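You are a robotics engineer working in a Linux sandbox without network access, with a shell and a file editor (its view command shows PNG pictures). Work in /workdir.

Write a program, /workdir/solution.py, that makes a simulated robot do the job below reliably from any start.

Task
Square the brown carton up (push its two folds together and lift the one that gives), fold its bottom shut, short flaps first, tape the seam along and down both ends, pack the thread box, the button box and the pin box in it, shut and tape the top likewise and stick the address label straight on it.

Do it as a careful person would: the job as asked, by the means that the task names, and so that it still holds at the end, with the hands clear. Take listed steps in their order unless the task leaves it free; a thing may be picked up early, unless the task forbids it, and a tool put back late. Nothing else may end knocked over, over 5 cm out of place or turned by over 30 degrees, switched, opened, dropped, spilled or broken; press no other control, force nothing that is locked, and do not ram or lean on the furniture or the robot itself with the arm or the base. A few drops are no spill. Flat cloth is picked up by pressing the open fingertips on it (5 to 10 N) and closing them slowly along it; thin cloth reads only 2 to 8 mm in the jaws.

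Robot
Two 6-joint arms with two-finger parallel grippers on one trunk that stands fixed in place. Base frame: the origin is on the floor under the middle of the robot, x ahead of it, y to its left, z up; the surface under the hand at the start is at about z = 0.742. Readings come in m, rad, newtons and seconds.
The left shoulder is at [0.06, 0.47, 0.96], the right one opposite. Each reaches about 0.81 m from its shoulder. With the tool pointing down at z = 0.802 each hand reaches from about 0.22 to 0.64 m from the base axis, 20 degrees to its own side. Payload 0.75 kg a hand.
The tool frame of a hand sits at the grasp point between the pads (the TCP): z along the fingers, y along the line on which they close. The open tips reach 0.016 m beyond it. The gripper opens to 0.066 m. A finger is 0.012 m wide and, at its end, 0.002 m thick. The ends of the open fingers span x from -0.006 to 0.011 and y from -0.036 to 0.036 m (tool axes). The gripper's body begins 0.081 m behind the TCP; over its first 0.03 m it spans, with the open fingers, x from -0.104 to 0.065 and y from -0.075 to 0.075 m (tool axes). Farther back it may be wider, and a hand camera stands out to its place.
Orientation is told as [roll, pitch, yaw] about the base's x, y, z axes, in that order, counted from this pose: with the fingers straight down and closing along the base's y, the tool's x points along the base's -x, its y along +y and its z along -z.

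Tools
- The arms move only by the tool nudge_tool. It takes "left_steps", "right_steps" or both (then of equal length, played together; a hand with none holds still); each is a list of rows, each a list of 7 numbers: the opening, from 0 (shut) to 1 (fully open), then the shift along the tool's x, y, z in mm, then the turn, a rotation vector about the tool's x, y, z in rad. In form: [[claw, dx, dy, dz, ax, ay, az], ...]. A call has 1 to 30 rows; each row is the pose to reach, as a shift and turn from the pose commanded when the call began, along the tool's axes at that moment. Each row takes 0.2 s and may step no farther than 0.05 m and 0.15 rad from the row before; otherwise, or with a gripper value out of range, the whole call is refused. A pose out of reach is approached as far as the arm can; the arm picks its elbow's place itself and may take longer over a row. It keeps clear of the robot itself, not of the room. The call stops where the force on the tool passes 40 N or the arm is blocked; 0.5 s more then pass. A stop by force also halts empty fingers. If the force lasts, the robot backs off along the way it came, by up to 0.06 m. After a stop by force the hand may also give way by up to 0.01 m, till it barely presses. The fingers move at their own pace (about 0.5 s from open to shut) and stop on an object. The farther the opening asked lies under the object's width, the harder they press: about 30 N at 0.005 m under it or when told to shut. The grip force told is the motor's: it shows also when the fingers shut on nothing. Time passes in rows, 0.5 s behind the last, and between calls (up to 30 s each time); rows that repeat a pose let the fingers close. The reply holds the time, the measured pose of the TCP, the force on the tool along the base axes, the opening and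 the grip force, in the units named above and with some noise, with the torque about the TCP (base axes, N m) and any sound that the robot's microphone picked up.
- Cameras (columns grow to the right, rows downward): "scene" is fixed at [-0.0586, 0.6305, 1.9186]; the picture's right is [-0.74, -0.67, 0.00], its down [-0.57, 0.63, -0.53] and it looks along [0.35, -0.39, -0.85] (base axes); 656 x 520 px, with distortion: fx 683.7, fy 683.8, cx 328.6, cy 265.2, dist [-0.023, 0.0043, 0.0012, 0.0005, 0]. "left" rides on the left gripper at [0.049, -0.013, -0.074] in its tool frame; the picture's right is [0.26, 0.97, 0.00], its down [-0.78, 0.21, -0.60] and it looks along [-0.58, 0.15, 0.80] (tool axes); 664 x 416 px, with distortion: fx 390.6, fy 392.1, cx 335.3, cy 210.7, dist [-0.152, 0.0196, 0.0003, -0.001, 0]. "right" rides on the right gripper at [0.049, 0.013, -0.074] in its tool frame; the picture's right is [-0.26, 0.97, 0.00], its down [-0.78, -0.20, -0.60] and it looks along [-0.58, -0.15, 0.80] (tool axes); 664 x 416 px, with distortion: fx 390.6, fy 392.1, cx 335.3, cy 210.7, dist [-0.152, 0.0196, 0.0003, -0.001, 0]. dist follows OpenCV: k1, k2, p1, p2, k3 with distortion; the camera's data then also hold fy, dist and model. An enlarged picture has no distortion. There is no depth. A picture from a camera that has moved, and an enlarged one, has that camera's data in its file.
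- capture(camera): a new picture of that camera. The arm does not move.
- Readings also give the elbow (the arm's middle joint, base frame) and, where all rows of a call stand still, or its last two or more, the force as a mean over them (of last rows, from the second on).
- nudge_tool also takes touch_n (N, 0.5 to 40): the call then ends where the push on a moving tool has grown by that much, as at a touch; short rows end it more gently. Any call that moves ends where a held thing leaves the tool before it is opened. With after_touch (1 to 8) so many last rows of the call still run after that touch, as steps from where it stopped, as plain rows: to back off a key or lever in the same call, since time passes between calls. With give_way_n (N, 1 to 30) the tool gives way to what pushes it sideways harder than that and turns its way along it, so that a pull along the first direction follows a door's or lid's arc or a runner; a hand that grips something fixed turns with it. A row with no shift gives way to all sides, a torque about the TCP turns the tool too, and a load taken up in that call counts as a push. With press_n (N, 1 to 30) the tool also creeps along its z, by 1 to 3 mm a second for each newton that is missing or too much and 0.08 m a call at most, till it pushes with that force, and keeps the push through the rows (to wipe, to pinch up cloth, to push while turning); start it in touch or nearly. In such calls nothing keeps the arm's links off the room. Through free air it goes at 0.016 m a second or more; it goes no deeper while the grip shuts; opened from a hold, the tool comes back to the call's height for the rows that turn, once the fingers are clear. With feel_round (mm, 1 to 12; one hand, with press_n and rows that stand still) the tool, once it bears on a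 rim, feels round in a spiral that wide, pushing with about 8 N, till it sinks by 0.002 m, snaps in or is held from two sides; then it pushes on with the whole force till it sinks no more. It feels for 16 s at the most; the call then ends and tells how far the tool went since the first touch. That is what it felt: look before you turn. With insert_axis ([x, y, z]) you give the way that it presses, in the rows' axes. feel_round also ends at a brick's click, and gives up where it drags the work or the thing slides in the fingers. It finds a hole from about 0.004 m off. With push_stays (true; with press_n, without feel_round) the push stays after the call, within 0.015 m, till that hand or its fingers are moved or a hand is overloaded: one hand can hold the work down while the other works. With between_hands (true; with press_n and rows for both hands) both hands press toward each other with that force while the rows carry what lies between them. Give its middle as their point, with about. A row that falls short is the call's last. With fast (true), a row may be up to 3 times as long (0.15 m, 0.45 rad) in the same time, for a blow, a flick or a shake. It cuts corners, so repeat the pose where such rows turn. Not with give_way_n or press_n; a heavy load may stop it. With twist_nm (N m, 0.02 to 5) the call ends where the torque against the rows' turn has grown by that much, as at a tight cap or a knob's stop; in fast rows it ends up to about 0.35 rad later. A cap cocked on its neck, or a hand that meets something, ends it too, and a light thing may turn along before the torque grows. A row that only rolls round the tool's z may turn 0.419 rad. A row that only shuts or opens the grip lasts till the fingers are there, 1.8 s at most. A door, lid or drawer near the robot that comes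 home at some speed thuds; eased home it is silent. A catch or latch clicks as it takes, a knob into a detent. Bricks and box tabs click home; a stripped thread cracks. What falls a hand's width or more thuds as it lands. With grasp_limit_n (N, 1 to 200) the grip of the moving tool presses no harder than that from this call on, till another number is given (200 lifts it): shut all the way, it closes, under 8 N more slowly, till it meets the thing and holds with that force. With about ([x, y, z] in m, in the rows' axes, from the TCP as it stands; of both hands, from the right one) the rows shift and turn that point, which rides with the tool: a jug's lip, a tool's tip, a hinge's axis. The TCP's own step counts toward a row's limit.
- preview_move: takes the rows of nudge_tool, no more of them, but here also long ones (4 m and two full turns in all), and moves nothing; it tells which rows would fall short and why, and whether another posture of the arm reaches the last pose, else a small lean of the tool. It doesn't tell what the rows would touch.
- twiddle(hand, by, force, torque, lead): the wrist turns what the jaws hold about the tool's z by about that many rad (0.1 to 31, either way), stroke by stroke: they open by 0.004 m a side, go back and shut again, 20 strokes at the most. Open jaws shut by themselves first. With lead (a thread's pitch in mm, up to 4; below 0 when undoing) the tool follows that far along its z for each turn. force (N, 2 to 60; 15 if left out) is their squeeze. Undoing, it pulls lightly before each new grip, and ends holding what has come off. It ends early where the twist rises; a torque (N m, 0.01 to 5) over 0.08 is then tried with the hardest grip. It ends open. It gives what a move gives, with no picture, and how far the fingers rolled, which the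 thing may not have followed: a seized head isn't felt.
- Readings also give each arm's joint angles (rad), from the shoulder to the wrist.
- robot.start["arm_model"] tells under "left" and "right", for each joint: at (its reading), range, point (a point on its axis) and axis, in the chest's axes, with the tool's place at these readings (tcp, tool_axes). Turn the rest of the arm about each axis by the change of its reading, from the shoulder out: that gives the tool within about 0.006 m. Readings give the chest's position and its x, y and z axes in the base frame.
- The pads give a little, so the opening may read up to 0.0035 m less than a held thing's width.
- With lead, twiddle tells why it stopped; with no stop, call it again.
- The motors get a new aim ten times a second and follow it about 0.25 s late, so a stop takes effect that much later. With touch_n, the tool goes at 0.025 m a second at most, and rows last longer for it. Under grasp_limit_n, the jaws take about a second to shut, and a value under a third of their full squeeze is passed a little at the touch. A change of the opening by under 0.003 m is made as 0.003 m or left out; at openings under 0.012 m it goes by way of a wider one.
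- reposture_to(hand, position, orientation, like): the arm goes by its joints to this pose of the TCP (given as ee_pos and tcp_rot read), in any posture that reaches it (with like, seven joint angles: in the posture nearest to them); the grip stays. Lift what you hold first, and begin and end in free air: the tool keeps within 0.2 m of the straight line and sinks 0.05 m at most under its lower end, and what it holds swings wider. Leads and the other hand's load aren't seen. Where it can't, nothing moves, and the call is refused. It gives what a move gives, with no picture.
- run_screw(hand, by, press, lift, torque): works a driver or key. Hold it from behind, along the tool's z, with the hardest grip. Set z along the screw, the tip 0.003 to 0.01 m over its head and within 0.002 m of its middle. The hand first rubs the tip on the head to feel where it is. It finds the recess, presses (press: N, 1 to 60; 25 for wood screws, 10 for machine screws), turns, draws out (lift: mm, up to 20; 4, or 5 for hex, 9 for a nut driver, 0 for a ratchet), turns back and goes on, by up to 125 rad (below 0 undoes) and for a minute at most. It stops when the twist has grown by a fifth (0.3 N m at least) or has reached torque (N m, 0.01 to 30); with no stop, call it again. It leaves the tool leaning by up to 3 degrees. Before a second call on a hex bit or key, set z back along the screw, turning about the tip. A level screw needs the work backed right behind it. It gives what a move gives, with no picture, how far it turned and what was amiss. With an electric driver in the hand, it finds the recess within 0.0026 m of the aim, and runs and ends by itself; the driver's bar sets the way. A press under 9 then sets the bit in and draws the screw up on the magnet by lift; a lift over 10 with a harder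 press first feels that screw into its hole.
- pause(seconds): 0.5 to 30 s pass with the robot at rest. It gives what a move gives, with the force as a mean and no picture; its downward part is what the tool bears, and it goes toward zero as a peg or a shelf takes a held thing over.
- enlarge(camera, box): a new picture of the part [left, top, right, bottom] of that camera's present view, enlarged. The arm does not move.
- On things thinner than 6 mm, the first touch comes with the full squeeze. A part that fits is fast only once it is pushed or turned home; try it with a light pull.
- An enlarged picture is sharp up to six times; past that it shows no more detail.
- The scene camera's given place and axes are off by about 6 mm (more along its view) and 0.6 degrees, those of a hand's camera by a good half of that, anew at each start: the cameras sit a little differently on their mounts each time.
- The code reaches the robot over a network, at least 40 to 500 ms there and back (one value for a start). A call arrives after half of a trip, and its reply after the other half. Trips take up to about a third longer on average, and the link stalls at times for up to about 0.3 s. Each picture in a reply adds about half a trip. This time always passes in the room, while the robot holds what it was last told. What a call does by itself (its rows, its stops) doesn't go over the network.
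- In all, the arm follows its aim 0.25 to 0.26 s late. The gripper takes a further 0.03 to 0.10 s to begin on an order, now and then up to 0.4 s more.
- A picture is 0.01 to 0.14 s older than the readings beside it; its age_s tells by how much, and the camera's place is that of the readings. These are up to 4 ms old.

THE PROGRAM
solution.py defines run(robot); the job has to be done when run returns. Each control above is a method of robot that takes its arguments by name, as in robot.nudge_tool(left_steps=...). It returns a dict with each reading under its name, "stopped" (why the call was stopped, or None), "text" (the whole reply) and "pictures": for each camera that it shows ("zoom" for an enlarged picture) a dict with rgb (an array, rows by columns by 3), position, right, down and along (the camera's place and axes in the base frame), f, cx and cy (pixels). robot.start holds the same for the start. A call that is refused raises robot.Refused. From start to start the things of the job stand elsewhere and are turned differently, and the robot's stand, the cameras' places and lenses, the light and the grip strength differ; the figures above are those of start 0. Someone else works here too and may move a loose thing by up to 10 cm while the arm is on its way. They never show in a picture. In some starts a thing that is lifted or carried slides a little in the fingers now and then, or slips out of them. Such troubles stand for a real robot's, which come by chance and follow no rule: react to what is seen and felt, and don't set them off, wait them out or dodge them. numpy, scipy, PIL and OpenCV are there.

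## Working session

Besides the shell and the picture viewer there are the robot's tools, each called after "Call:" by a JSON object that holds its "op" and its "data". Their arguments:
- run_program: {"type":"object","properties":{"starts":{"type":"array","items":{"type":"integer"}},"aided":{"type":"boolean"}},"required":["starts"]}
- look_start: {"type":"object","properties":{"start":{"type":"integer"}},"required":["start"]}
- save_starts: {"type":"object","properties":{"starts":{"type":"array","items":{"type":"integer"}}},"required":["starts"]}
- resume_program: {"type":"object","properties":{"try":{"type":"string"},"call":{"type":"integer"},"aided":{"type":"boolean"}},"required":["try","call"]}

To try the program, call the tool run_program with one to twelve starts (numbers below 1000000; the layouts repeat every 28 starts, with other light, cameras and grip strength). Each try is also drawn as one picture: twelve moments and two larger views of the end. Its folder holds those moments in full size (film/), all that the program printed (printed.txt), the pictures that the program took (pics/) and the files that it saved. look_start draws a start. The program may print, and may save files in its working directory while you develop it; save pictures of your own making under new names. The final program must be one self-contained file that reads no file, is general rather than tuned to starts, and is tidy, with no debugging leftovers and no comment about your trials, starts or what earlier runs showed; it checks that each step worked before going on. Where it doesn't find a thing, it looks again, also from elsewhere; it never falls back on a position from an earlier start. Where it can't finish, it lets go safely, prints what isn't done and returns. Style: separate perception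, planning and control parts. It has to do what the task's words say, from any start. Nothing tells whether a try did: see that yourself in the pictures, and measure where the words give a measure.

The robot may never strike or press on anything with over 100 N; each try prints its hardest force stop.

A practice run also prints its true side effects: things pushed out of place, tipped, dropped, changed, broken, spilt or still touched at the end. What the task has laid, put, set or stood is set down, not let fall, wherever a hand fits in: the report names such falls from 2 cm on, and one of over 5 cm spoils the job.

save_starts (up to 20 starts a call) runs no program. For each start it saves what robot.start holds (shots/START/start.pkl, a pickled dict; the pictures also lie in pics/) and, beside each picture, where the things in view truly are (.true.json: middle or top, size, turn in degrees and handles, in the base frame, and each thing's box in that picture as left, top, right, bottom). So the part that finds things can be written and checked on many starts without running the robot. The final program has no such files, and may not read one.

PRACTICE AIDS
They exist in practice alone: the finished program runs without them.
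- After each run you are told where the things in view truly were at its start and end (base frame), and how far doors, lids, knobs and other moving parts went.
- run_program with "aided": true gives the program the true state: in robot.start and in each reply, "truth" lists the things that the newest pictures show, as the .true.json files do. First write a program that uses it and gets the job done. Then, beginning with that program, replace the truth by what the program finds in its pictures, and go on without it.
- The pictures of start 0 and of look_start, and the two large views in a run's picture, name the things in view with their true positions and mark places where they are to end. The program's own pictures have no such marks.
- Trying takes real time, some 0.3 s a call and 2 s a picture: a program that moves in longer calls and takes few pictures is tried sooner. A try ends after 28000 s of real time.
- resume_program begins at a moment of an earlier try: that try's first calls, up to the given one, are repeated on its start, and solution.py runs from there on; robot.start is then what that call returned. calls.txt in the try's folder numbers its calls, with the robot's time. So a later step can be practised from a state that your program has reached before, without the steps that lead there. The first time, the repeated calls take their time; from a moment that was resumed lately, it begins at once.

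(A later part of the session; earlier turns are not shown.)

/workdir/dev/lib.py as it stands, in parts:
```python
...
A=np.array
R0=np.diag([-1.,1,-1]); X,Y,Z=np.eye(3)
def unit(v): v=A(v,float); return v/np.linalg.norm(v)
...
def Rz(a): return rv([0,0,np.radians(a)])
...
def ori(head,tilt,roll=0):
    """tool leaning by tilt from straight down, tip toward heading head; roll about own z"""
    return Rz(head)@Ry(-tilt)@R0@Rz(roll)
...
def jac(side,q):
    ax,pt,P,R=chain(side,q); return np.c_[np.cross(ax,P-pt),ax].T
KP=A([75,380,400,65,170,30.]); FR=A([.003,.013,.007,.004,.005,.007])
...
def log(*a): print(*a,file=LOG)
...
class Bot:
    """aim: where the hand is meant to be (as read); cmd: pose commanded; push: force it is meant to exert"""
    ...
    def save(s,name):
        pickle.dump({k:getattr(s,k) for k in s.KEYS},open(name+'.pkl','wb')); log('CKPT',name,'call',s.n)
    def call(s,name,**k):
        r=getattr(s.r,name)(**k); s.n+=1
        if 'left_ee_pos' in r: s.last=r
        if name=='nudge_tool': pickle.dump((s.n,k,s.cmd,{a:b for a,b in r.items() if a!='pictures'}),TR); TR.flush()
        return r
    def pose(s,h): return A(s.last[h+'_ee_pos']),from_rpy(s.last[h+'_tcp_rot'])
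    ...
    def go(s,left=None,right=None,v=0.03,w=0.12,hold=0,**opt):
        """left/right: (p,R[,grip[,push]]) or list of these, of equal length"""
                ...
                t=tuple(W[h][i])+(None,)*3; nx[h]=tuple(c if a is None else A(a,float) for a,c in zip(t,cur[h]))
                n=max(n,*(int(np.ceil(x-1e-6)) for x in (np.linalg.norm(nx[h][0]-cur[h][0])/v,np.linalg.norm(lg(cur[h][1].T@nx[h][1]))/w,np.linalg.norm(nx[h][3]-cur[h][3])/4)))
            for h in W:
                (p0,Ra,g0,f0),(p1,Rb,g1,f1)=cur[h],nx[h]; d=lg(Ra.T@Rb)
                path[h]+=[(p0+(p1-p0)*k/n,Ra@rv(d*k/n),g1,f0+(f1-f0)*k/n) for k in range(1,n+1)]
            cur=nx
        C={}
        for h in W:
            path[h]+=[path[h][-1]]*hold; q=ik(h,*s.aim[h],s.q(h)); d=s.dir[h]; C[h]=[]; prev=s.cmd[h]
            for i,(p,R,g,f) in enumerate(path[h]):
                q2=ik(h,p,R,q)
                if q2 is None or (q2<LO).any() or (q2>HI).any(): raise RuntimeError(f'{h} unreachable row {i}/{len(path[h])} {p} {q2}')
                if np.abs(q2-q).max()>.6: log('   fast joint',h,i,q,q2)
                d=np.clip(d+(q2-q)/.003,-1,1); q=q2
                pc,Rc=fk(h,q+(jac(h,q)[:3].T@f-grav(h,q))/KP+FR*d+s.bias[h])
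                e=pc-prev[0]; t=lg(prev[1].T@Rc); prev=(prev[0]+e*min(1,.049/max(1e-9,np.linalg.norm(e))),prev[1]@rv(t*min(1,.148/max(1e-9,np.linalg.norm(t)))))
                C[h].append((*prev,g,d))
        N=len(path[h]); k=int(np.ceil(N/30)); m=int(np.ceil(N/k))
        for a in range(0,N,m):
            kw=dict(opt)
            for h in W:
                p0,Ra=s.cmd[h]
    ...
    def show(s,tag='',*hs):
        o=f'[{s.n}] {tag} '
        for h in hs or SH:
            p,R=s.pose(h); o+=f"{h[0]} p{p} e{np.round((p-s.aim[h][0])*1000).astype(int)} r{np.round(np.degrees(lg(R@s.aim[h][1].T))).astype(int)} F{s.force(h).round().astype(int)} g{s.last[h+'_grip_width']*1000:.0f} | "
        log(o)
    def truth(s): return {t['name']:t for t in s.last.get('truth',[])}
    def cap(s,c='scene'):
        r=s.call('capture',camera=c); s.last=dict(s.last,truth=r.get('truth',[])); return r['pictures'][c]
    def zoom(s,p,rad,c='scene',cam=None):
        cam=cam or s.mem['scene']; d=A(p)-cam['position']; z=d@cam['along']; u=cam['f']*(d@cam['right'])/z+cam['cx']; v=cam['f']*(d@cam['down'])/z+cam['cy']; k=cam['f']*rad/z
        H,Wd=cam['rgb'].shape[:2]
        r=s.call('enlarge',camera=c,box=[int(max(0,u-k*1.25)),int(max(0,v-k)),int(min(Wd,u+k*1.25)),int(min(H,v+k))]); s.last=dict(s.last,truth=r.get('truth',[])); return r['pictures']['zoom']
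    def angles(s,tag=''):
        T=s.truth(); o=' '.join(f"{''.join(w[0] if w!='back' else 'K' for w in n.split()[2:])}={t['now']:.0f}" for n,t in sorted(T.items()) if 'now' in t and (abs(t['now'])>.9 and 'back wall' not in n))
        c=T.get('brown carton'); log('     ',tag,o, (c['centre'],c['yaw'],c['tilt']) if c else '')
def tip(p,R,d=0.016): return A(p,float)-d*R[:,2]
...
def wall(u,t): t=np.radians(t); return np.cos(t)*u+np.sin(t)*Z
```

View /workdir/view/a.png

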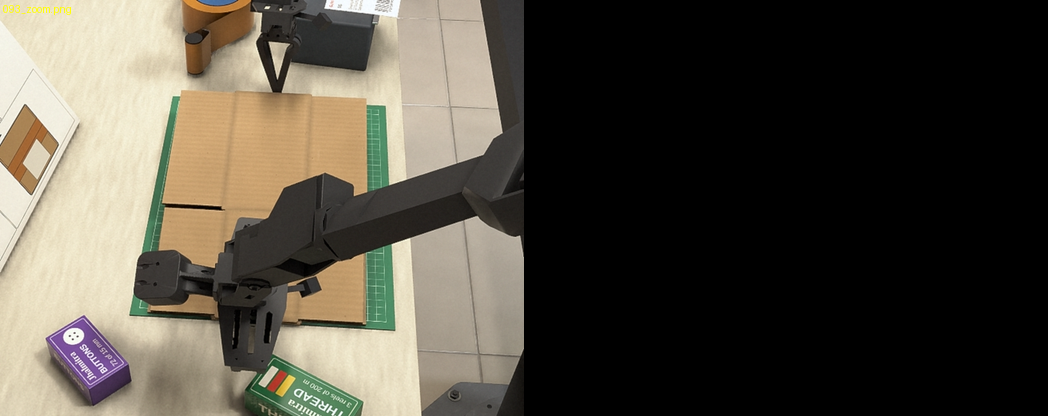

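```bash
cd /workdir; python3 - <<'E'
s=open('/workdir/dev/lib.py').read()
s=s.replace("d=np.clip(d+(q2-q)/.003,-1,1); q=q2","d=np.clip(d+(q2-q+jac(h,q2)[:3].T@(f-f0)/KP)/.003,-1,1); q=q2; f0=f")
s=s.replace("C[h]=[]; prev=s.cmd[h]","C[h]=[]; prev=s.cmd[h]; f0=s.push[h]")
open('/workdir/dev/lib.py','w').write(s)
E
cat > solution.py <<'E'
import sys; sys.path.insert(0,'/workdir/dev')
from lib import *
def run(robot):
    b=Bot(robot,'/workdir/runs/017_start15/open.pkl'); u=-Y; yaw=-90
    TL=b.pose('left')[0]+.016*b.aim['left'][1][:,2]; TR=b.pose('right')[0]+.016*b.aim['right'][1][:,2]
    OR=TR-.2*np.sin(np.radians(3.5))*Z-.14*wall(u,10.7); OL=TL+.2*u
    def to(th,ph,F,tl,tr):
        Rl,Rr=ori(yaw,tl,-90),ori(yaw+180,tr,90); a=.2*wall(u,180-ph); c=.14*wall(u,th-ph); d=unit(c-a)
        b.go(left=(tip(OL+a,Rl),Rl,0,F*d),right=(tip(OR+c,Rr),Rr,0,-F*d),v=.01); b.cap(); b.show(f'{th} {ph}'); b.angles()
    for x in ((16,0,12,24,24),(25,0,10,26,26),(40,0,8,32,32),(55,0,6,38,38),(70,0,5,40,40),(85,12,4,40,40),(100,25,4,40,40),(115,40,4,40,40),(128,53,4,40,40),(138,63,4,40,40)): to(*x)
    b.zoom([.47,.06,.9],.25); b.save('over')
    for x in ((125,50,3,40,40),(112,30,2,42,42),(102,15,1,46,46),(96,4,0,48,48),(90,0,0,46,46),(80,0,0,44,44)): to(*x)
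    b.go(left=(b.aim['left'][0]-.02*u+.005*Z,None),right=(b.aim['right'][0]+.06*u,None)); b.angles('released'); b.call('pause',seconds=10); b.angles('10s'); b.save('rest');  b.zoom([.47,.06,.8],.25)
E
```

```text
(no output)
```

Call:
{"op": "resume_program", "data": {"try": "017_start15", "call": 80, "aided": true}}

```text
start 15: the program ran to its end; ended at 102 s after 36 calls; force stops 0; side effects: pc thread is still touched; picture: runs/021_start15/film.png
truly, at the start (base frame, m): brown carton middle [0.463, 0.07, 0.744], turned -90.0 degrees; thread box middle [0.415, 0.301, 0.757], turned -29.0 degrees; brown carton inside top [0.421, 0.07, 0.815], turned -90.0 degrees; button box middle [0.637, 0.262, 0.756], turned -46.0 degrees; pin box middle [0.379, 0.451, 0.753], turned -121.0 degrees; address label middle [0.354, -0.325, 0.815], turned -98.0 degrees; brown carton back bottom flap middle [0.378, -0.07, 0.753], turned to 0.0 degrees (shut 90.0, open 0.0); brown carton left bottom flap middle [0.383, 0.1, 0.75], turned to 0.0 degrees (shut 90.0, open 0.0); brown carton front bottom flap middle [0.379, 0.07, 0.744], turned to 0.0 degrees (shut 90.0, open 0.0); brown carton back wall middle [0.462, -0.07, 0.753], turned to 178.0 degrees (shut 90.0, open 0.0); brown carton left wall middle [0.463, 0.1, 0.75], turned to 2.0 degrees (shut 90.0, open 0.0); brown carton left top flap middle [0.543, 0.099, 0.75], turned to 0.0 degrees (shut 90.0, open 0.0); brown carton back top flap middle [0.546, -0.071, 0.753], turned to 0.0 degrees (shut 90.0, open 0.0); brown carton front top flap middle [0.547, 0.069, 0.744], turned to 0.0 degrees (shut 90.0, open 0.0); label feeder middle [0.386, -0.329, 0.777], turned -98.0 degrees
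truly, at the end (base frame, m): brown carton middle [0.463, 0.08, 0.744], turned -91.0 degrees; thread box middle [0.418, 0.312, 0.767], turned -27.0 degrees; button box middle [0.637, 0.262, 0.756], turned -46.0 degrees; pin box middle [0.379, 0.451, 0.753], turned -121.0 degrees; address label middle [0.354, -0.325, 0.815], turned -98.0 degrees; brown carton left wall middle [0.464, 0.173, 0.815], turned to 82.9 degrees (shut 90.0, open 0.0); brown carton left top flap middle [0.544, 0.172, 0.815], turned to 0.0 degrees (shut 90.0, open 0.0); brown carton left bottom flap middle [0.384, 0.174, 0.815], turned to 0.0 degrees (shut 90.0, open 0.0); brown carton right wall middle [0.462, -0.031, 0.815], turned to 82.9 degrees (shut 90.0, open 0.0); brown carton right top flap middle [0.541, -0.032, 0.815], turned to -0.0 degrees (shut 90.0, open 0.0); brown carton right bottom flap middle [0.382, -0.03, 0.815], turned to -0.1 degrees (shut 90.0, open 0.0); brown carton front top flap middle [0.547, 0.079, 0.744], turned to 0.0 degrees (shut 90.0, open 0.0); brown carton front bottom flap middle [0.379, 0.081, 0.744], turned to 0.0 degrees (shut 90.0, open 0.0); brown carton back wall middle [0.463, 0.063, 0.886], turned to 97.1 degrees (shut 90.0, open 0.0); brown carton back top flap middle [0.547, 0.062, 0.886], turned to 0.1 degrees (shut 90.0, open 0.0); brown carton back bottom flap middle [0.379, 0.064, 0.886], turned to 0.1 degrees (shut 90.0, open 0.0)
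truly, parts that move: brown carton back bottom flap turns from 90 (shut) to 0 (open) degrees: 0 at the start, 0 to 0.1 on the way, 0.1 at the end; brown carton left bottom flap turns from 90 (shut) to 0 (open) degrees: 0 at the start, 0 to 0 on the way, 0 at the end; brown carton front bottom flap turns from 90 (shut) to 0 (open) degrees: 0 at the start, 0 to 0.1 on the way, 0 at the end; brown carton back wall turns from 90 (shut) to 0 (open) degrees: 178 at the start, 45 to 178 on the way, 97.1 at the end; brown carton left wall turns from 90 (shut) to 0 (open) degrees: 2 at the start, 2 to 135 on the way, 82.9 at the end; brown carton left top flap turns from 90 (shut) to 0 (open) degrees: 0 at the start, 0 to 0 on the way, 0 at the end; brown carton back top flap turns from 90 (shut) to 0 (open) degrees: 0 at the start, 0 to 0.1 on the way, 0.1 at the end; brown carton front top flap turns from 90 (shut) to 0 (open) degrees: 0 at the start, 0 to 0 on the way, 0 at the end
```

```bash
cd /workdir; dev/L 170; dev/V 2 .8 'zoom' 2
```

```text
/workdir/runs/021_start15
[82] 16 0 l p[0.4725 0.1971 0.7649] e[ 0 -1  3] r[0 0 0] F[-9 15  3] g0 | r p[ 0.4676 -0.1547  0.7984] e[ 0 -1  0] r[0 0 0] F[-10 -18   4] g0 | 
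       lw=18 rw=18 ([0.469, 0.089, 0.745], -90.0, 1)
[84] 25 0 l p[0.4729 0.1972 0.7631] e[ 0 -1  2] r[ 0  0 -1] F[3 8 3] g0 | r p[ 0.469  -0.1474  0.8184] e[ 1 -1 -1] r[0 0 0] F[ 6 -6 -3] g0 | 
       lw=26 rw=26 ([0.469, 0.089, 0.744], -90.0, 0)
[86] 40 0 l p[0.4737 0.1976 0.7614] e[ 1 -2  1] r[ 0  0 -1] F[1 6 2] g0 | r p[ 0.468  -0.1278  0.8498] e[0 0 1] r[0 0 1] F[ 4 -5 -2] g0 | 
       lw=42 rw=42 ([0.469, 0.087, 0.744], -90.0, 0)
[88] 55 0 l p[0.4742 0.1975 0.7626] e[ 2 -4  3] r[0 0 0] F[3 4 6] g0 | r p[ 0.4661 -0.0999  0.8745] e[-2  3  2] r[0 0 1] F[ 1 -4 -2] g0 | 
       lw=59 rw=59 ([0.468, 0.085, 0.745], -90.0, 1)
[90] 70 0 l p[0.4747 0.1968 0.7666] e[ 2 -5  7] r[-1  0  0] F[ 1  4 12] g0 | r p[ 0.4637 -0.0658  0.8902] e[-4  5  1] r[0 0 0] F[-8 -8  4] g0 | 
       lw=77 rw=77 ([0.467, 0.084, 0.747], -91.0, 2)
[92] 85 12 l p[0.4704 0.1919 0.7995] e[-2 -5 -1] r[0 0 0] F[10 -1 -8] g0 | r p[ 0.4633 -0.0607  0.8916] e[-5  3  0] r[0 0 1] F[-8 -9  1] g0 | 
       lw=89 rw=89 ([0.464, 0.081, 0.764], -90.0, 12)
[94] 100 25 l p[0.4689 0.1753 0.8427] e[-4 -8 -1] r[ 0  0 -1] F[ 1  2 -9] g0 | r p[ 0.4615 -0.0541  0.893 ] e[-6  5  0] r[0 0 1] F[-10  -8   2] g0 | 
       lw=106 rw=106 ([0.463, 0.072, 0.786], -90.0, 25)
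[96] 115 40 l p[0.4665 0.1481 0.8858] e[-6 -7 -2] r[ 0  1 -1] F[ 1  1 -7] g0 | r p[ 0.4609 -0.0528  0.8936] e[-7  6  1] r[0 0 1] F[-7 -7  0] g0 | 
       lw=122 rw=122 ([0.461, 0.059, 0.807], -91.0, 39)
[98] 128 53 l p[0.4687 0.1174 0.9148] e[-4 -5 -4] r[ 0  0 -1] F[ 1  2 -6] g0 | r p[ 0.4613 -0.0517  0.8957] e[-7  7  3] r[0 0 1] F[-3 -4  0] g0 | 
       lw=135 rw=135 ([0.461, 0.041, 0.823], -93.0, 51)
[100] 138 63 l p[0.4835 0.1048 0.9348] e[11 12 -3] r[1 0 1] F[-10  14   1] g0 | r p[ 0.4701 -0.0609  0.8948] e[ 2 -2  2] r[0 0 0] F[ 3 -4  0] g0 | 
       lw=135 rw=135 ([0.474, 0.04, 0.834], -97.0, 59)
CKPT over call 101
[103] 125 50 l p[0.4693 0.1232 0.9121] e[-3 -7  0] r[ 0  0 -1] F[13 -6 -3] g0 | r p[ 0.4637 -0.0541  0.8948] e[-4  5  2] r[0 0 1] F[3 1 2] g0 | 
       lw=132 rw=132 ([0.462, 0.046, 0.821], -92.0, 49)
[105] 112 30 l p[0.4712 0.1707 0.8587] e[-1 -5  0] r[ 0  0 -1] F[2 1 3] g0 | r p[ 0.4625 -0.038   0.8955] e[-5  4  0] r[0 0 0] F[-10  -9   1] g0 | 
       lw=117 rw=117 ([0.463, 0.071, 0.794], -92.0, 30)
[107] 102 15 l p[0.4708 0.1925 0.8102] e[-2 -4  0] r[ 0  0 -1] F[3 0 2] g0 | r p[ 0.4649 -0.0273  0.8951] e[-3  4 -1] r[ 0 -1  1] F[-1 -1  4] g0 | 
       lw=106 rw=106 ([0.463, 0.081, 0.769], -91.0, 15)
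[109] 96 4 l p[0.4758 0.1999 0.781 ] e[ 3 -3  9] r[0 1 2] F[-13   5  22] g0 | r p[ 0.4672 -0.0181  0.8963] e[-1  1  0] r[ 0 -1  0] F[-9 -8  3] g0 | 
       lw=96 rw=96 ([0.463, 0.081, 0.744], -91.0, 0)
[111] 90 0 l p[0.482  0.1987 0.7779] e[ 9 -4 20] r[-1  2  3] F[-17   8  32] g0 | r p[ 0.4652 -0.0226  0.8951] e[-3  1 -1] r[0 0 0] F[ 2  2 -5] g0 | 
       lw=94 rw=94 ([0.463, 0.08, 0.744], -91.0, 0)
[113] 80 0 l p[0.4812 0.1969 0.7751] e[ 9 -6 16] r[-1  0  2] F[-3  2 10] g0 | r p[ 0.466  -0.0458  0.8943] e[-2  2  0] r[0 0 1] F[11  9 -4] g0 | 
       lw=85 rw=85 ([0.463, 0.08, 0.744], -91.0, 0)
      released lw=83 rw=83 ([0.463, 0.08, 0.744], -91.0, 0)
      10s lw=83 rw=83 ([0.463, 0.08, 0.744], -91.0, 0)
CKPT rest call 115
```

View /workdir/view/a.png

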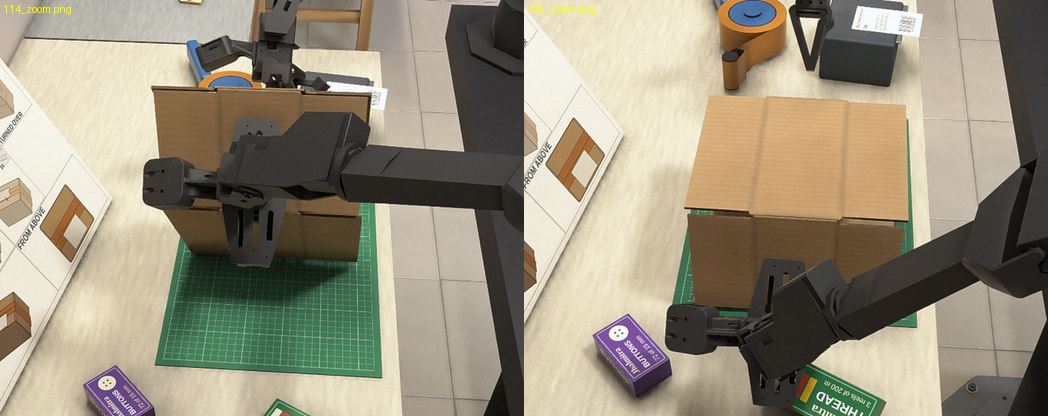

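```bash
cd /workdir
cat > solution.py <<'E'
import sys; sys.path.insert(0,'/workdir/dev')
from lib import *
def run(robot):
    b=Bot(robot); G=A([.583,-.398,.769]); 
    b.go(left=([.36,.3,1.0],R0),right=([.3,-.55,1.0],R0)); b.zoom(G,.14); log(b.truth().get('blue tape gun'))
    b.zoom([.849,.067,.873],.2)
    for hd,tl,d in ((0,-10,.2),(30,30,.22),(-60,20,.22),(80,10,.25)):
        R=ori(hd,tl); cam=R@A([-.58,-.15,.8]); P=G+.03*Y-cam*(d+.07)-R@A([.049,.013,-.074])
        try: b.go(right=(P,R,1)); p=b.cap('right'); b.zoom(G,.14,'right',p)
        except RuntimeError as e: log(e)
E
python3 dev/fake.py; cat /tmp/fake/log.txt
```

```text
dry run ok
   ! 3 ['']
None
   ! 6 ['']
   ! 9 ['']
   ! 12 ['']
   ! 15 ['']
```

Call:
{"op": "run_program", "data": {"starts": [15], "aided": true}}

```text
start 15: the program ran to its end; ended at 20 s after 17 calls; force stops 0; side effects: none; picture: runs/022_start15/film.png
truly, at the start (base frame, m): brown carton middle [0.463, 0.07, 0.744], turned -90.0 degrees; thread box middle [0.415, 0.301, 0.757], turned -29.0 degrees; brown carton inside top [0.421, 0.07, 0.815], turned -90.0 degrees; button box middle [0.637, 0.262, 0.756], turned -46.0 degrees; pin box middle [0.379, 0.451, 0.753], turned -121.0 degrees; address label middle [0.354, -0.325, 0.815], turned -98.0 degrees; brown carton back bottom flap middle [0.378, -0.07, 0.753], turned to 0.0 degrees (shut 90.0, open 0.0); brown carton left bottom flap middle [0.383, 0.1, 0.75], turned to 0.0 degrees (shut 90.0, open 0.0); brown carton front bottom flap middle [0.379, 0.07, 0.744], turned to 0.0 degrees (shut 90.0, open 0.0); brown carton back wall middle [0.462, -0.07, 0.753], turned to 178.0 degrees (shut 90.0, open 0.0); brown carton left wall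 middle [0.463, 0.1, 0.75], turned to 2.0 degrees (shut 90.0, open 0.0); brown carton left top flap middle [0.543, 0.099, 0.75], turned to 0.0 degrees (shut 90.0, open 0.0); brown carton back top flap middle [0.546, -0.071, 0.753], turned to 0.0 degrees (shut 90.0, open 0.0); brown carton front top flap middle [0.547, 0.069, 0.744], turned to 0.0 degrees (shut 90.0, open 0.0); label feeder middle [0.386, -0.329, 0.777], turned -98.0 degrees
truly, at the end (base frame, m): brown carton middle [0.463, 0.07, 0.744], turned -90.0 degrees; thread box middle [0.415, 0.301, 0.757], turned -29.0 degrees; brown carton inside top [0.421, 0.07, 0.815], turned -90.0 degrees; button box middle [0.637, 0.262, 0.756], turned -46.0 degrees; pin box middle [0.379, 0.451, 0.753], turned -121.0 degrees; address label middle [0.354, -0.325, 0.815], turned -98.0 degrees; blue tape gun middle [0.583, -0.398, 0.769], turned 109.0 degrees; label feeder middle [0.386, -0.329, 0.777], turned -98.0 degrees; brown carton left bottom flap middle [0.383, 0.1, 0.75], turned to 0.0 degrees (shut 90.0, open 0.0); brown carton left wall middle [0.463, 0.1, 0.75], turned to 2.0 degrees (shut 90.0, open 0.0); cuff block middle [0.685, -0.77, 0.753], turned -8.0 degrees; brown carton front bottom flap middle [0.379, 0.07, 0.744], turned to 0.0 degrees (shut 90.0, open 0.0); brown carton left top flap middle [0.543, 0.099, 0.75], turned to 0.0 degrees (shut 90.0, open 0.0); brown carton front top flap middle [0.547, 0.069, 0.744], turned to 0.0 degrees (shut 90.0, open 0.0); facing block middle [0.66, -0.854, 0.753], turned -60.0 degrees; sleeve block middle [0.759, -0.84, 0.753], turned -76.0 degrees
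truly, parts that move: brown carton back bottom flap turns from 90 (shut) to 0 (open) degrees: 0 at the start, 0 to 0 on the way, 0 at the end; brown carton left bottom flap turns from 90 (shut) to 0 (open) degrees: 0 at the start, 0 to 0 on the way, 0 at the end; brown carton front bottom flap turns from 90 (shut) to 0 (open) degrees: 0 at the start, 0 to 0 on the way, 0 at the end; brown carton back wall turns from 90 (shut) to 0 (open) degrees: 178 at the start, 178 to 178 on the way, 178 at the end; brown carton left wall turns from 90 (shut) to 0 (open) degrees: 2 at the start, 2 to 2 on the way, 2 at the end; brown carton left top flap turns from 90 (shut) to 0 (open) degrees: 0 at the start, 0 to 0 on the way, 0 at the end; brown carton back top flap turns from 90 (shut) to 0 (open) degrees: 0 at the start, 0 to 0 on the way, 0 at the end; brown carton front top flap turns from 90 (shut) to 0 (open) degrees: 0 at the start, 0 to 0 on the way, 0 at the end
```

```bash
cd /workdir; dev/L 470; dev/V 3 .8 'zoom' 6
```

```text
/workdir/runs/022_start15
{'name': 'blue tape gun', 'centre': [0.583, -0.398, 0.769], 'size': [0.307, 0.125, 0.058], 'yaw': 109.0, 'tilt': 0, 'foot_top_z': [0.74, 0.798], 'handles': [[0.63, -0.481, 0.769]]}
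```

View /workdir/view/a.png

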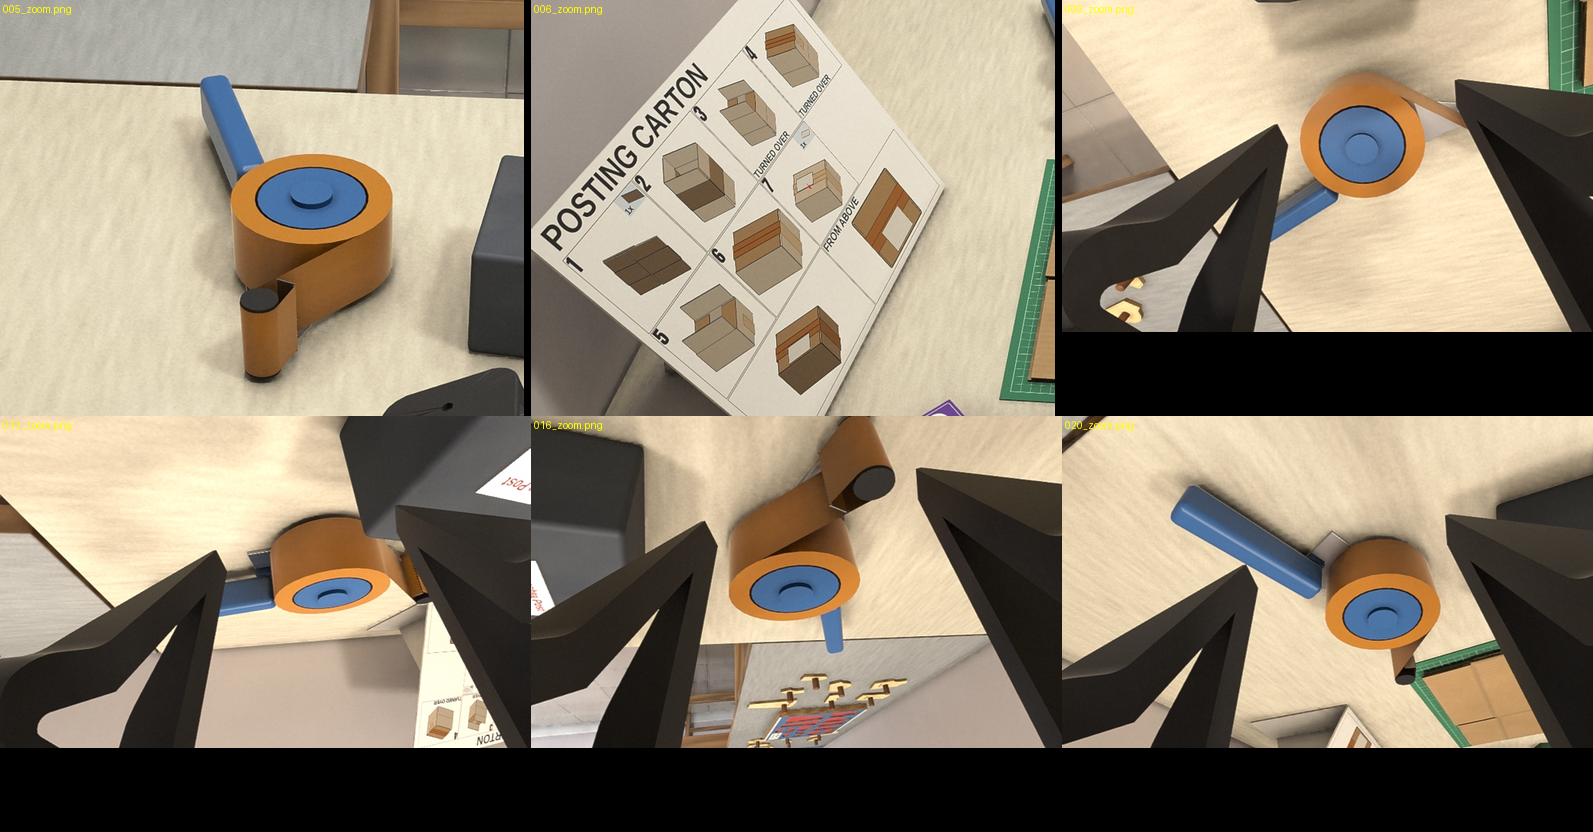

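```bash
cd /workdir; cat > solution.py <<'E'
import sys; sys.path.insert(0,'/workdir/dev')
from lib import *
def run(robot):
    b=Bot(robot); G=A([.583,-.398,.769]); g=Rz(109)[:,0]; H=G+.125*g
    for hd,tl,d,T,rad in ((0,-30,.33,G,.17),(0,-32,.14,H,.06),(100,-32,.14,H,.06),(0,15,.14,H,.06),(-50,0,.14,H,.06)):
        R=ori(hd,tl); cam=R@unit([-.45,-.15,.88]); P=T-cam*(d+.07)-R@A([.049,.013,-.074])
        try: b.go(right=(P,R,1)); p=b.cap('right'); b.zoom(T,rad,'right',p)
        except RuntimeError as e: log(e)
    b.zoom(H,.05)
E
python3 dev/fake.py; cat /tmp/fake/log.txt
```

```text
dry run ok
right unreachable row 5/14 [ 0.4595 -0.1822  1.0535] [0.5773 0.8291 0.2959 0.1451 2.2156 0.653 ]
right unreachable row 8/12 [ 0.5087 -0.2099  0.9246] None
   ! 3 ['']
   ! 6 ['']
   ! 9 ['']
```

Call:
{"op": "run_program", "data": {"starts": [15], "aided": true}}

```text
start 15: the program ran to its end; ended at 12 s after 12 calls; force stops 0; side effects: none; picture: runs/023_start15/film.png
truly, at the start (base frame, m): brown carton middle [0.463, 0.07, 0.744], turned -90.0 degrees; thread box middle [0.415, 0.301, 0.757], turned -29.0 degrees; brown carton inside top [0.421, 0.07, 0.815], turned -90.0 degrees; button box middle [0.637, 0.262, 0.756], turned -46.0 degrees; pin box middle [0.379, 0.451, 0.753], turned -121.0 degrees; address label middle [0.354, -0.325, 0.815], turned -98.0 degrees; brown carton back bottom flap middle [0.378, -0.07, 0.753], turned to 0.0 degrees (shut 90.0, open 0.0); brown carton left bottom flap middle [0.383, 0.1, 0.75], turned to 0.0 degrees (shut 90.0, open 0.0); brown carton front bottom flap middle [0.379, 0.07, 0.744], turned to 0.0 degrees (shut 90.0, open 0.0); brown carton back wall middle [0.462, -0.07, 0.753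], turned to 178.0 degrees (shut 90.0, open 0.0); brown carton left wall middle [0.463, 0.1, 0.75], turned to 2.0 degrees (shut 90.0, open 0.0); brown carton left top flap middle [0.543, 0.099, 0.75], turned to 0.0 degrees (shut 90.0, open 0.0); brown carton back top flap middle [0.546, -0.071, 0.753], turned to 0.0 degrees (shut 90.0, open 0.0); brown carton front top flap middle [0.547, 0.069, 0.744], turned to 0.0 degrees (shut 90.0, open 0.0); label feeder middle [0.386, -0.329, 0.777], turned -98.0 degrees
truly, at the end (base frame, m): brown carton middle [0.463, 0.07, 0.744], turned -90.0 degrees; thread box middle [0.415, 0.301, 0.757], turned -29.0 degrees; brown carton inside top [0.421, 0.07, 0.815], turned -90.0 degrees; button box middle [0.637, 0.262, 0.756], turned -46.0 degrees; pin box middle [0.379, 0.451, 0.753], turned -121.0 degrees; address label middle [0.354, -0.325, 0.815], turned -98.0 degrees; blue tape gun middle [0.583, -0.398, 0.769], turned 109.0 degrees; label feeder middle [0.386, -0.329, 0.777], turned -98.0 degrees; brown carton back top flap middle [0.546, -0.071, 0.753], turned to 0.0 degrees (shut 90.0, open 0.0); brown carton back wall middle [0.462, -0.07, 0.753], turned to 178.0 degrees (shut 90.0, open 0.0); brown carton back bottom flap middle [0.378, -0.07, 0.753], turned to 0.0 degrees (shut 90.0, open 0.0); brown carton left bottom flap middle [0.383, 0.1, 0.75], turned to 0.0 degrees (shut 90.0, open 0.0); brown carton front bottom flap middle [0.379, 0.07, 0.744], turned to 0.0 degrees (shut 90.0, open 0.0); brown carton left wall middle [0.463, 0.1, 0.75], turned to 2.0 degrees (shut 90.0, open 0.0); brown carton front top flap middle [0.547, 0.069, 0.744], turned to 0.0 degrees (shut 90.0, open 0.0); brown carton left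 top flap middle [0.543, 0.099, 0.75], turned to 0.0 degrees (shut 90.0, open 0.0)
truly, parts that move: brown carton back bottom flap turns from 90 (shut) to 0 (open) degrees: 0 at the start, 0 to 0 on the way, 0 at the end; brown carton left bottom flap turns from 90 (shut) to 0 (open) degrees: 0 at the start, 0 to 0 on the way, 0 at the end; brown carton front bottom flap turns from 90 (shut) to 0 (open) degrees: 0 at the start, 0 to 0 on the way, 0 at the end; brown carton back wall turns from 90 (shut) to 0 (open) degrees: 178 at the start, 178 to 178 on the way, 178 at the end; brown carton left wall turns from 90 (shut) to 0 (open) degrees: 2 at the start, 2 to 2 on the way, 2 at the end; brown carton left top flap turns from 90 (shut) to 0 (open) degrees: 0 at the start, 0 to 0 on the way, 0 at the end; brown carton back top flap turns from 90 (shut) to 0 (open) degrees: 0 at the start, 0 to 0 on the way, 0 at the end; brown carton front top flap turns from 90 (shut) to 0 (open) degrees: 0 at the start, 0 to 0 on the way, 0 at the end
```

```bash
cd /workdir; dev/L 470; dev/V 3 .8 'zoom' 6
```

```text
/workdir/runs/023_start15
right unreachable row 5/14 [ 0.459  -0.1828  1.0561] [0.5757 0.8117 0.3197 0.1471 2.2028 0.65  ]
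right unreachable row 8/12 [ 0.5086 -0.2102  0.9258] None
```

View /workdir/view/a.png

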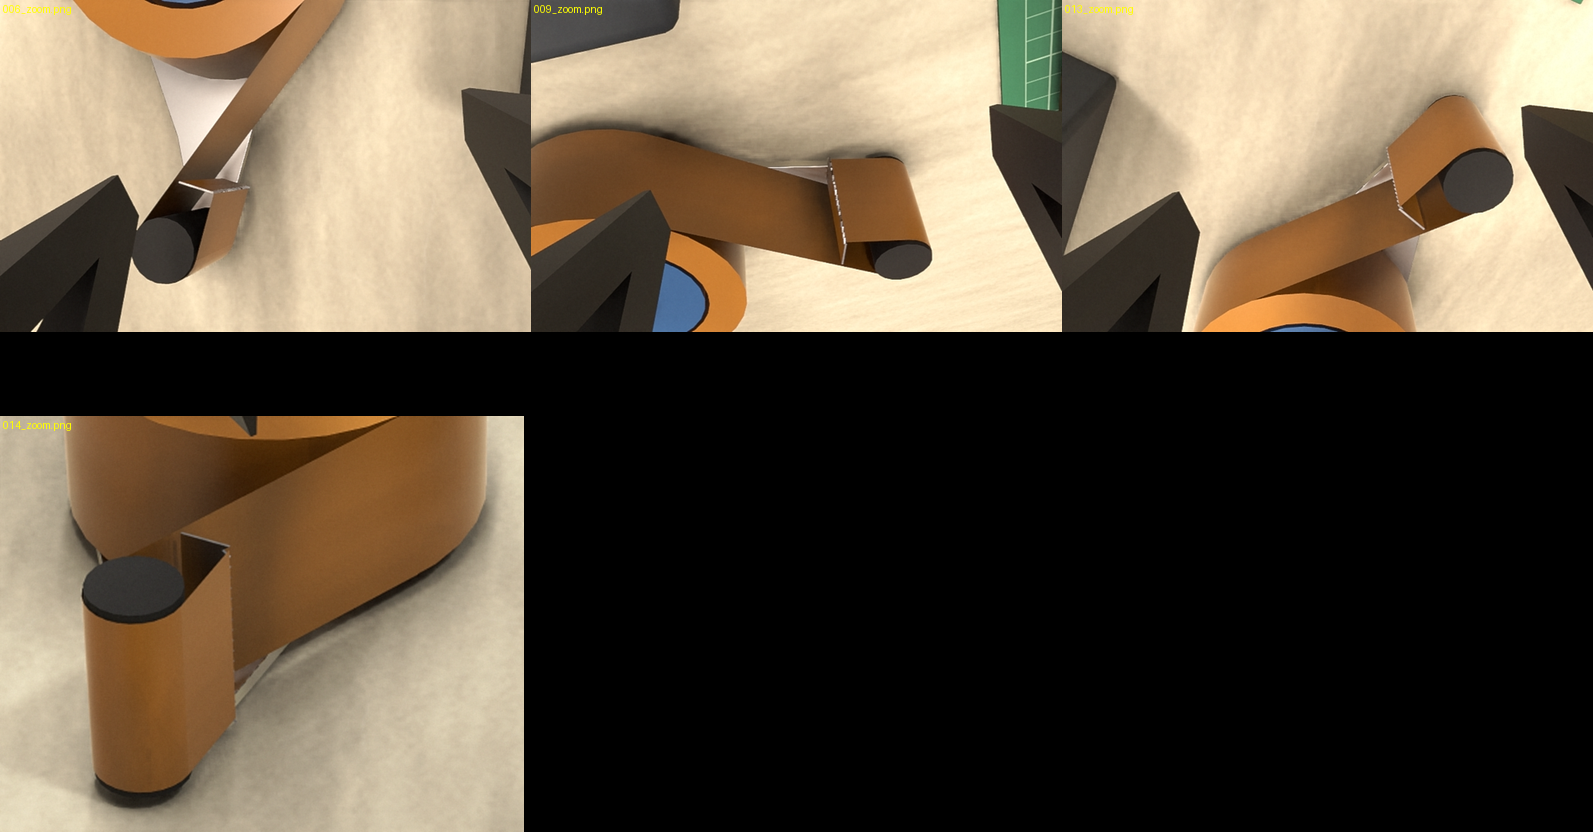

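```bash
cd /workdir; cat > dev/rect.py <<'E'
import json,sys,numpy as np,cv2
def cam(f):
    c=json.load(open(f[:-4]+'.json')); c={k:(np.array(v) if isinstance(v,list) else v) for k,v in c.items()}; c['rgb']=cv2.imread(f); return c
def proj(c,P):
    d=P-c['position']; z=d@c['along']; x=d@c['right']/z; y=d@c['down']/z
    if c.get('dist') is not None:
        k1,k2,p1,p2,k3=c['dist']; r=x*x+y*y; k=1+k1*r+k2*r*r+k3*r**3; x,y=x*k+2*p1*x*y+p2*(r+2*x*x),y*k+p1*(r+2*y*y)+2*p2*x*y
    return np.stack([c['f']*x+c['cx'],c.get('fy',c['f'])*y+c['cy']],-1)
def rect(c,O,a,b,w,h,res,grid=.01):
    i,j=np.meshgrid(np.arange(-w,w,res),np.arange(h,-h,-res)); uv=proj(c,O+i[...,None]*a+j[...,None]*b).astype('f4')
    im=cv2.remap(c['rgb'],uv[...,0],uv[...,1],cv2.INTER_LINEAR)
    if grid:
        for t in np.arange(-40,41):
            x=int(round((t*grid+w)/res)); y=int(round((h-t*grid)/res)); col=(0,0,255) if t==0 else (0,0,0) if t%5==0 else (110,110,110)
            if 0<=x<im.shape[1]: im[::3,x]=col
            if 0<=y<im.shape[0]: im[y,::3]=col
    return im
E
cat runs/022_start15/pics/005_zoom.json; python3 - <<'E'
import sys; sys.path.insert(0,'/workdir/dev')
from rect import *
G=np.array([.583,-.398,0]); t=np.radians(109); g=np.array([np.cos(t),np.sin(t),0]); n=np.array([-g[1],g[0],0]); Z=np.array([0,0,1.])
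a=rect(cam('/workdir/runs/022_start15/pics/005_zoom.png'),G+.795*Z,g,n,.18,.08,.0003)
b=rect(cam('/workdir/runs/022_start15/pics/020_zoom.png'),G+.782*Z,g,n,.18,.08,.0003)
c=rect(cam('/workdir/runs/023_start15/pics/014_zoom.png'),G+.795*Z+.12*g,g,n,.06,.05,.0002)
d=rect(cam('/workdir/runs/023_start15/pics/005_zoom.png'),G+.795*Z+.12*g,g,n,.06,.05,.0002)
w=min(a.shape[1],c.shape[1]*2)
cv2.imwrite('/workdir/view/a.png',np.vstack([a[:,:w],b[:,:w],np.hstack([c,d])[:,:w]]))
E
```

```text
{"position": [0.4352, 0.7721, 1.5016], "right": [-0.998, -0.0635, 0.0], "down": [-0.0485, 0.7616, -0.6462], "along": [0.041, -0.6449, -0.7631], "f": 2419.2, "cx": 465.9, "cy": 1046.1, "age_s": 0.037}Traceback (most recent call last):
  File "<stdin>", line 7, in <module>
  File "/workdir/dev/rect.py", line 3, in cam
    c=json.load(open(f[:-4]+'.json')); c={k:(np.array(v) if isinstance(v,list) else v) for k,v in c.items()}; c['rgb']=cv2.imread(f); return c
                ~~~~^^^^^^^^^^^^^^^^
FileNotFoundError: [Errno 2] No such file or directory: '/workdir/runs/023_start15/pics/005_zoom.json'
```

View /workdir/view/a.png

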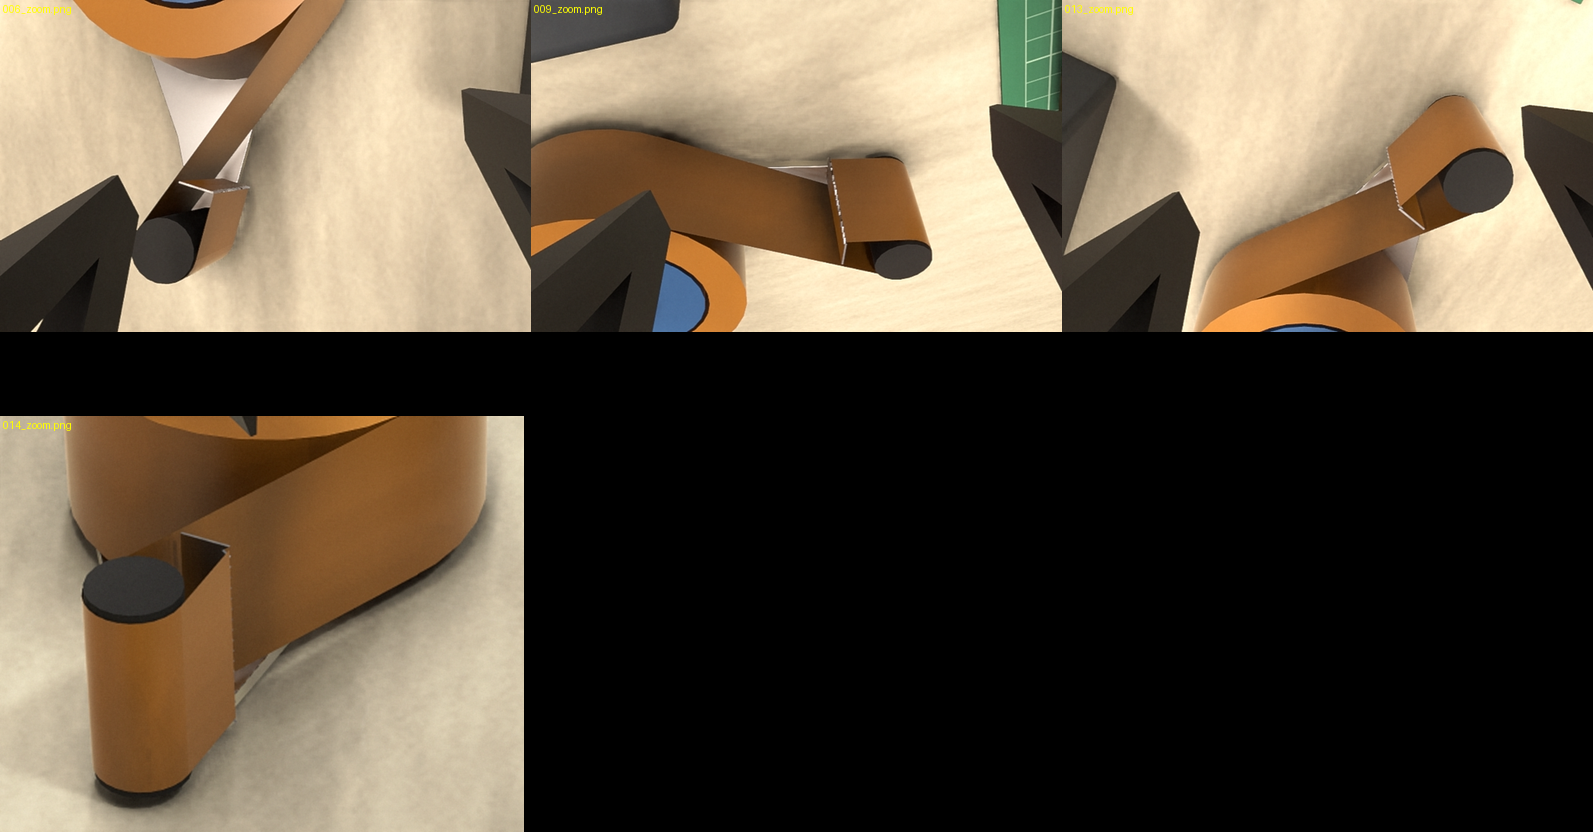

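```bash
cd /workdir; ls runs/023_start15/pics | grep zoom.png; python3 - <<'E'
import sys; sys.path.insert(0,'/workdir/dev')
from rect import *
import glob
G=np.array([.583,-.398,0]); t=np.radians(109); g=np.array([np.cos(t),np.sin(t),0]); n=np.array([-g[1],g[0],0]); Z=np.array([0,0,1.])
a=rect(cam('/workdir/runs/022_start15/pics/005_zoom.png'),G+.795*Z,g,n,.18,.08,.0003)
b=rect(cam('/workdir/runs/022_start15/pics/020_zoom.png'),G+.782*Z,g,n,.18,.08,.0003)
c=rect(cam('/workdir/runs/023_start15/pics/014_zoom.png'),G+.795*Z+.12*g,g,n,.06,.04,.0002)
d=rect(cam(sorted(glob.glob('/workdir/runs/023_start15/pics/*zoom.png'))[0]),G+.795*Z+.12*g,g,n,.06,.04,.0002)
w=min(a.shape[1],c.shape[1]*2)
cv2.imwrite('/workdir/view/b.png',np.vstack([a[:,:w],b[:,:w],np.hstack([c,d])[:,:w]]))
E
```

```text
006_zoom.png
009_zoom.png
013_zoom.png
014_zoom.png
```

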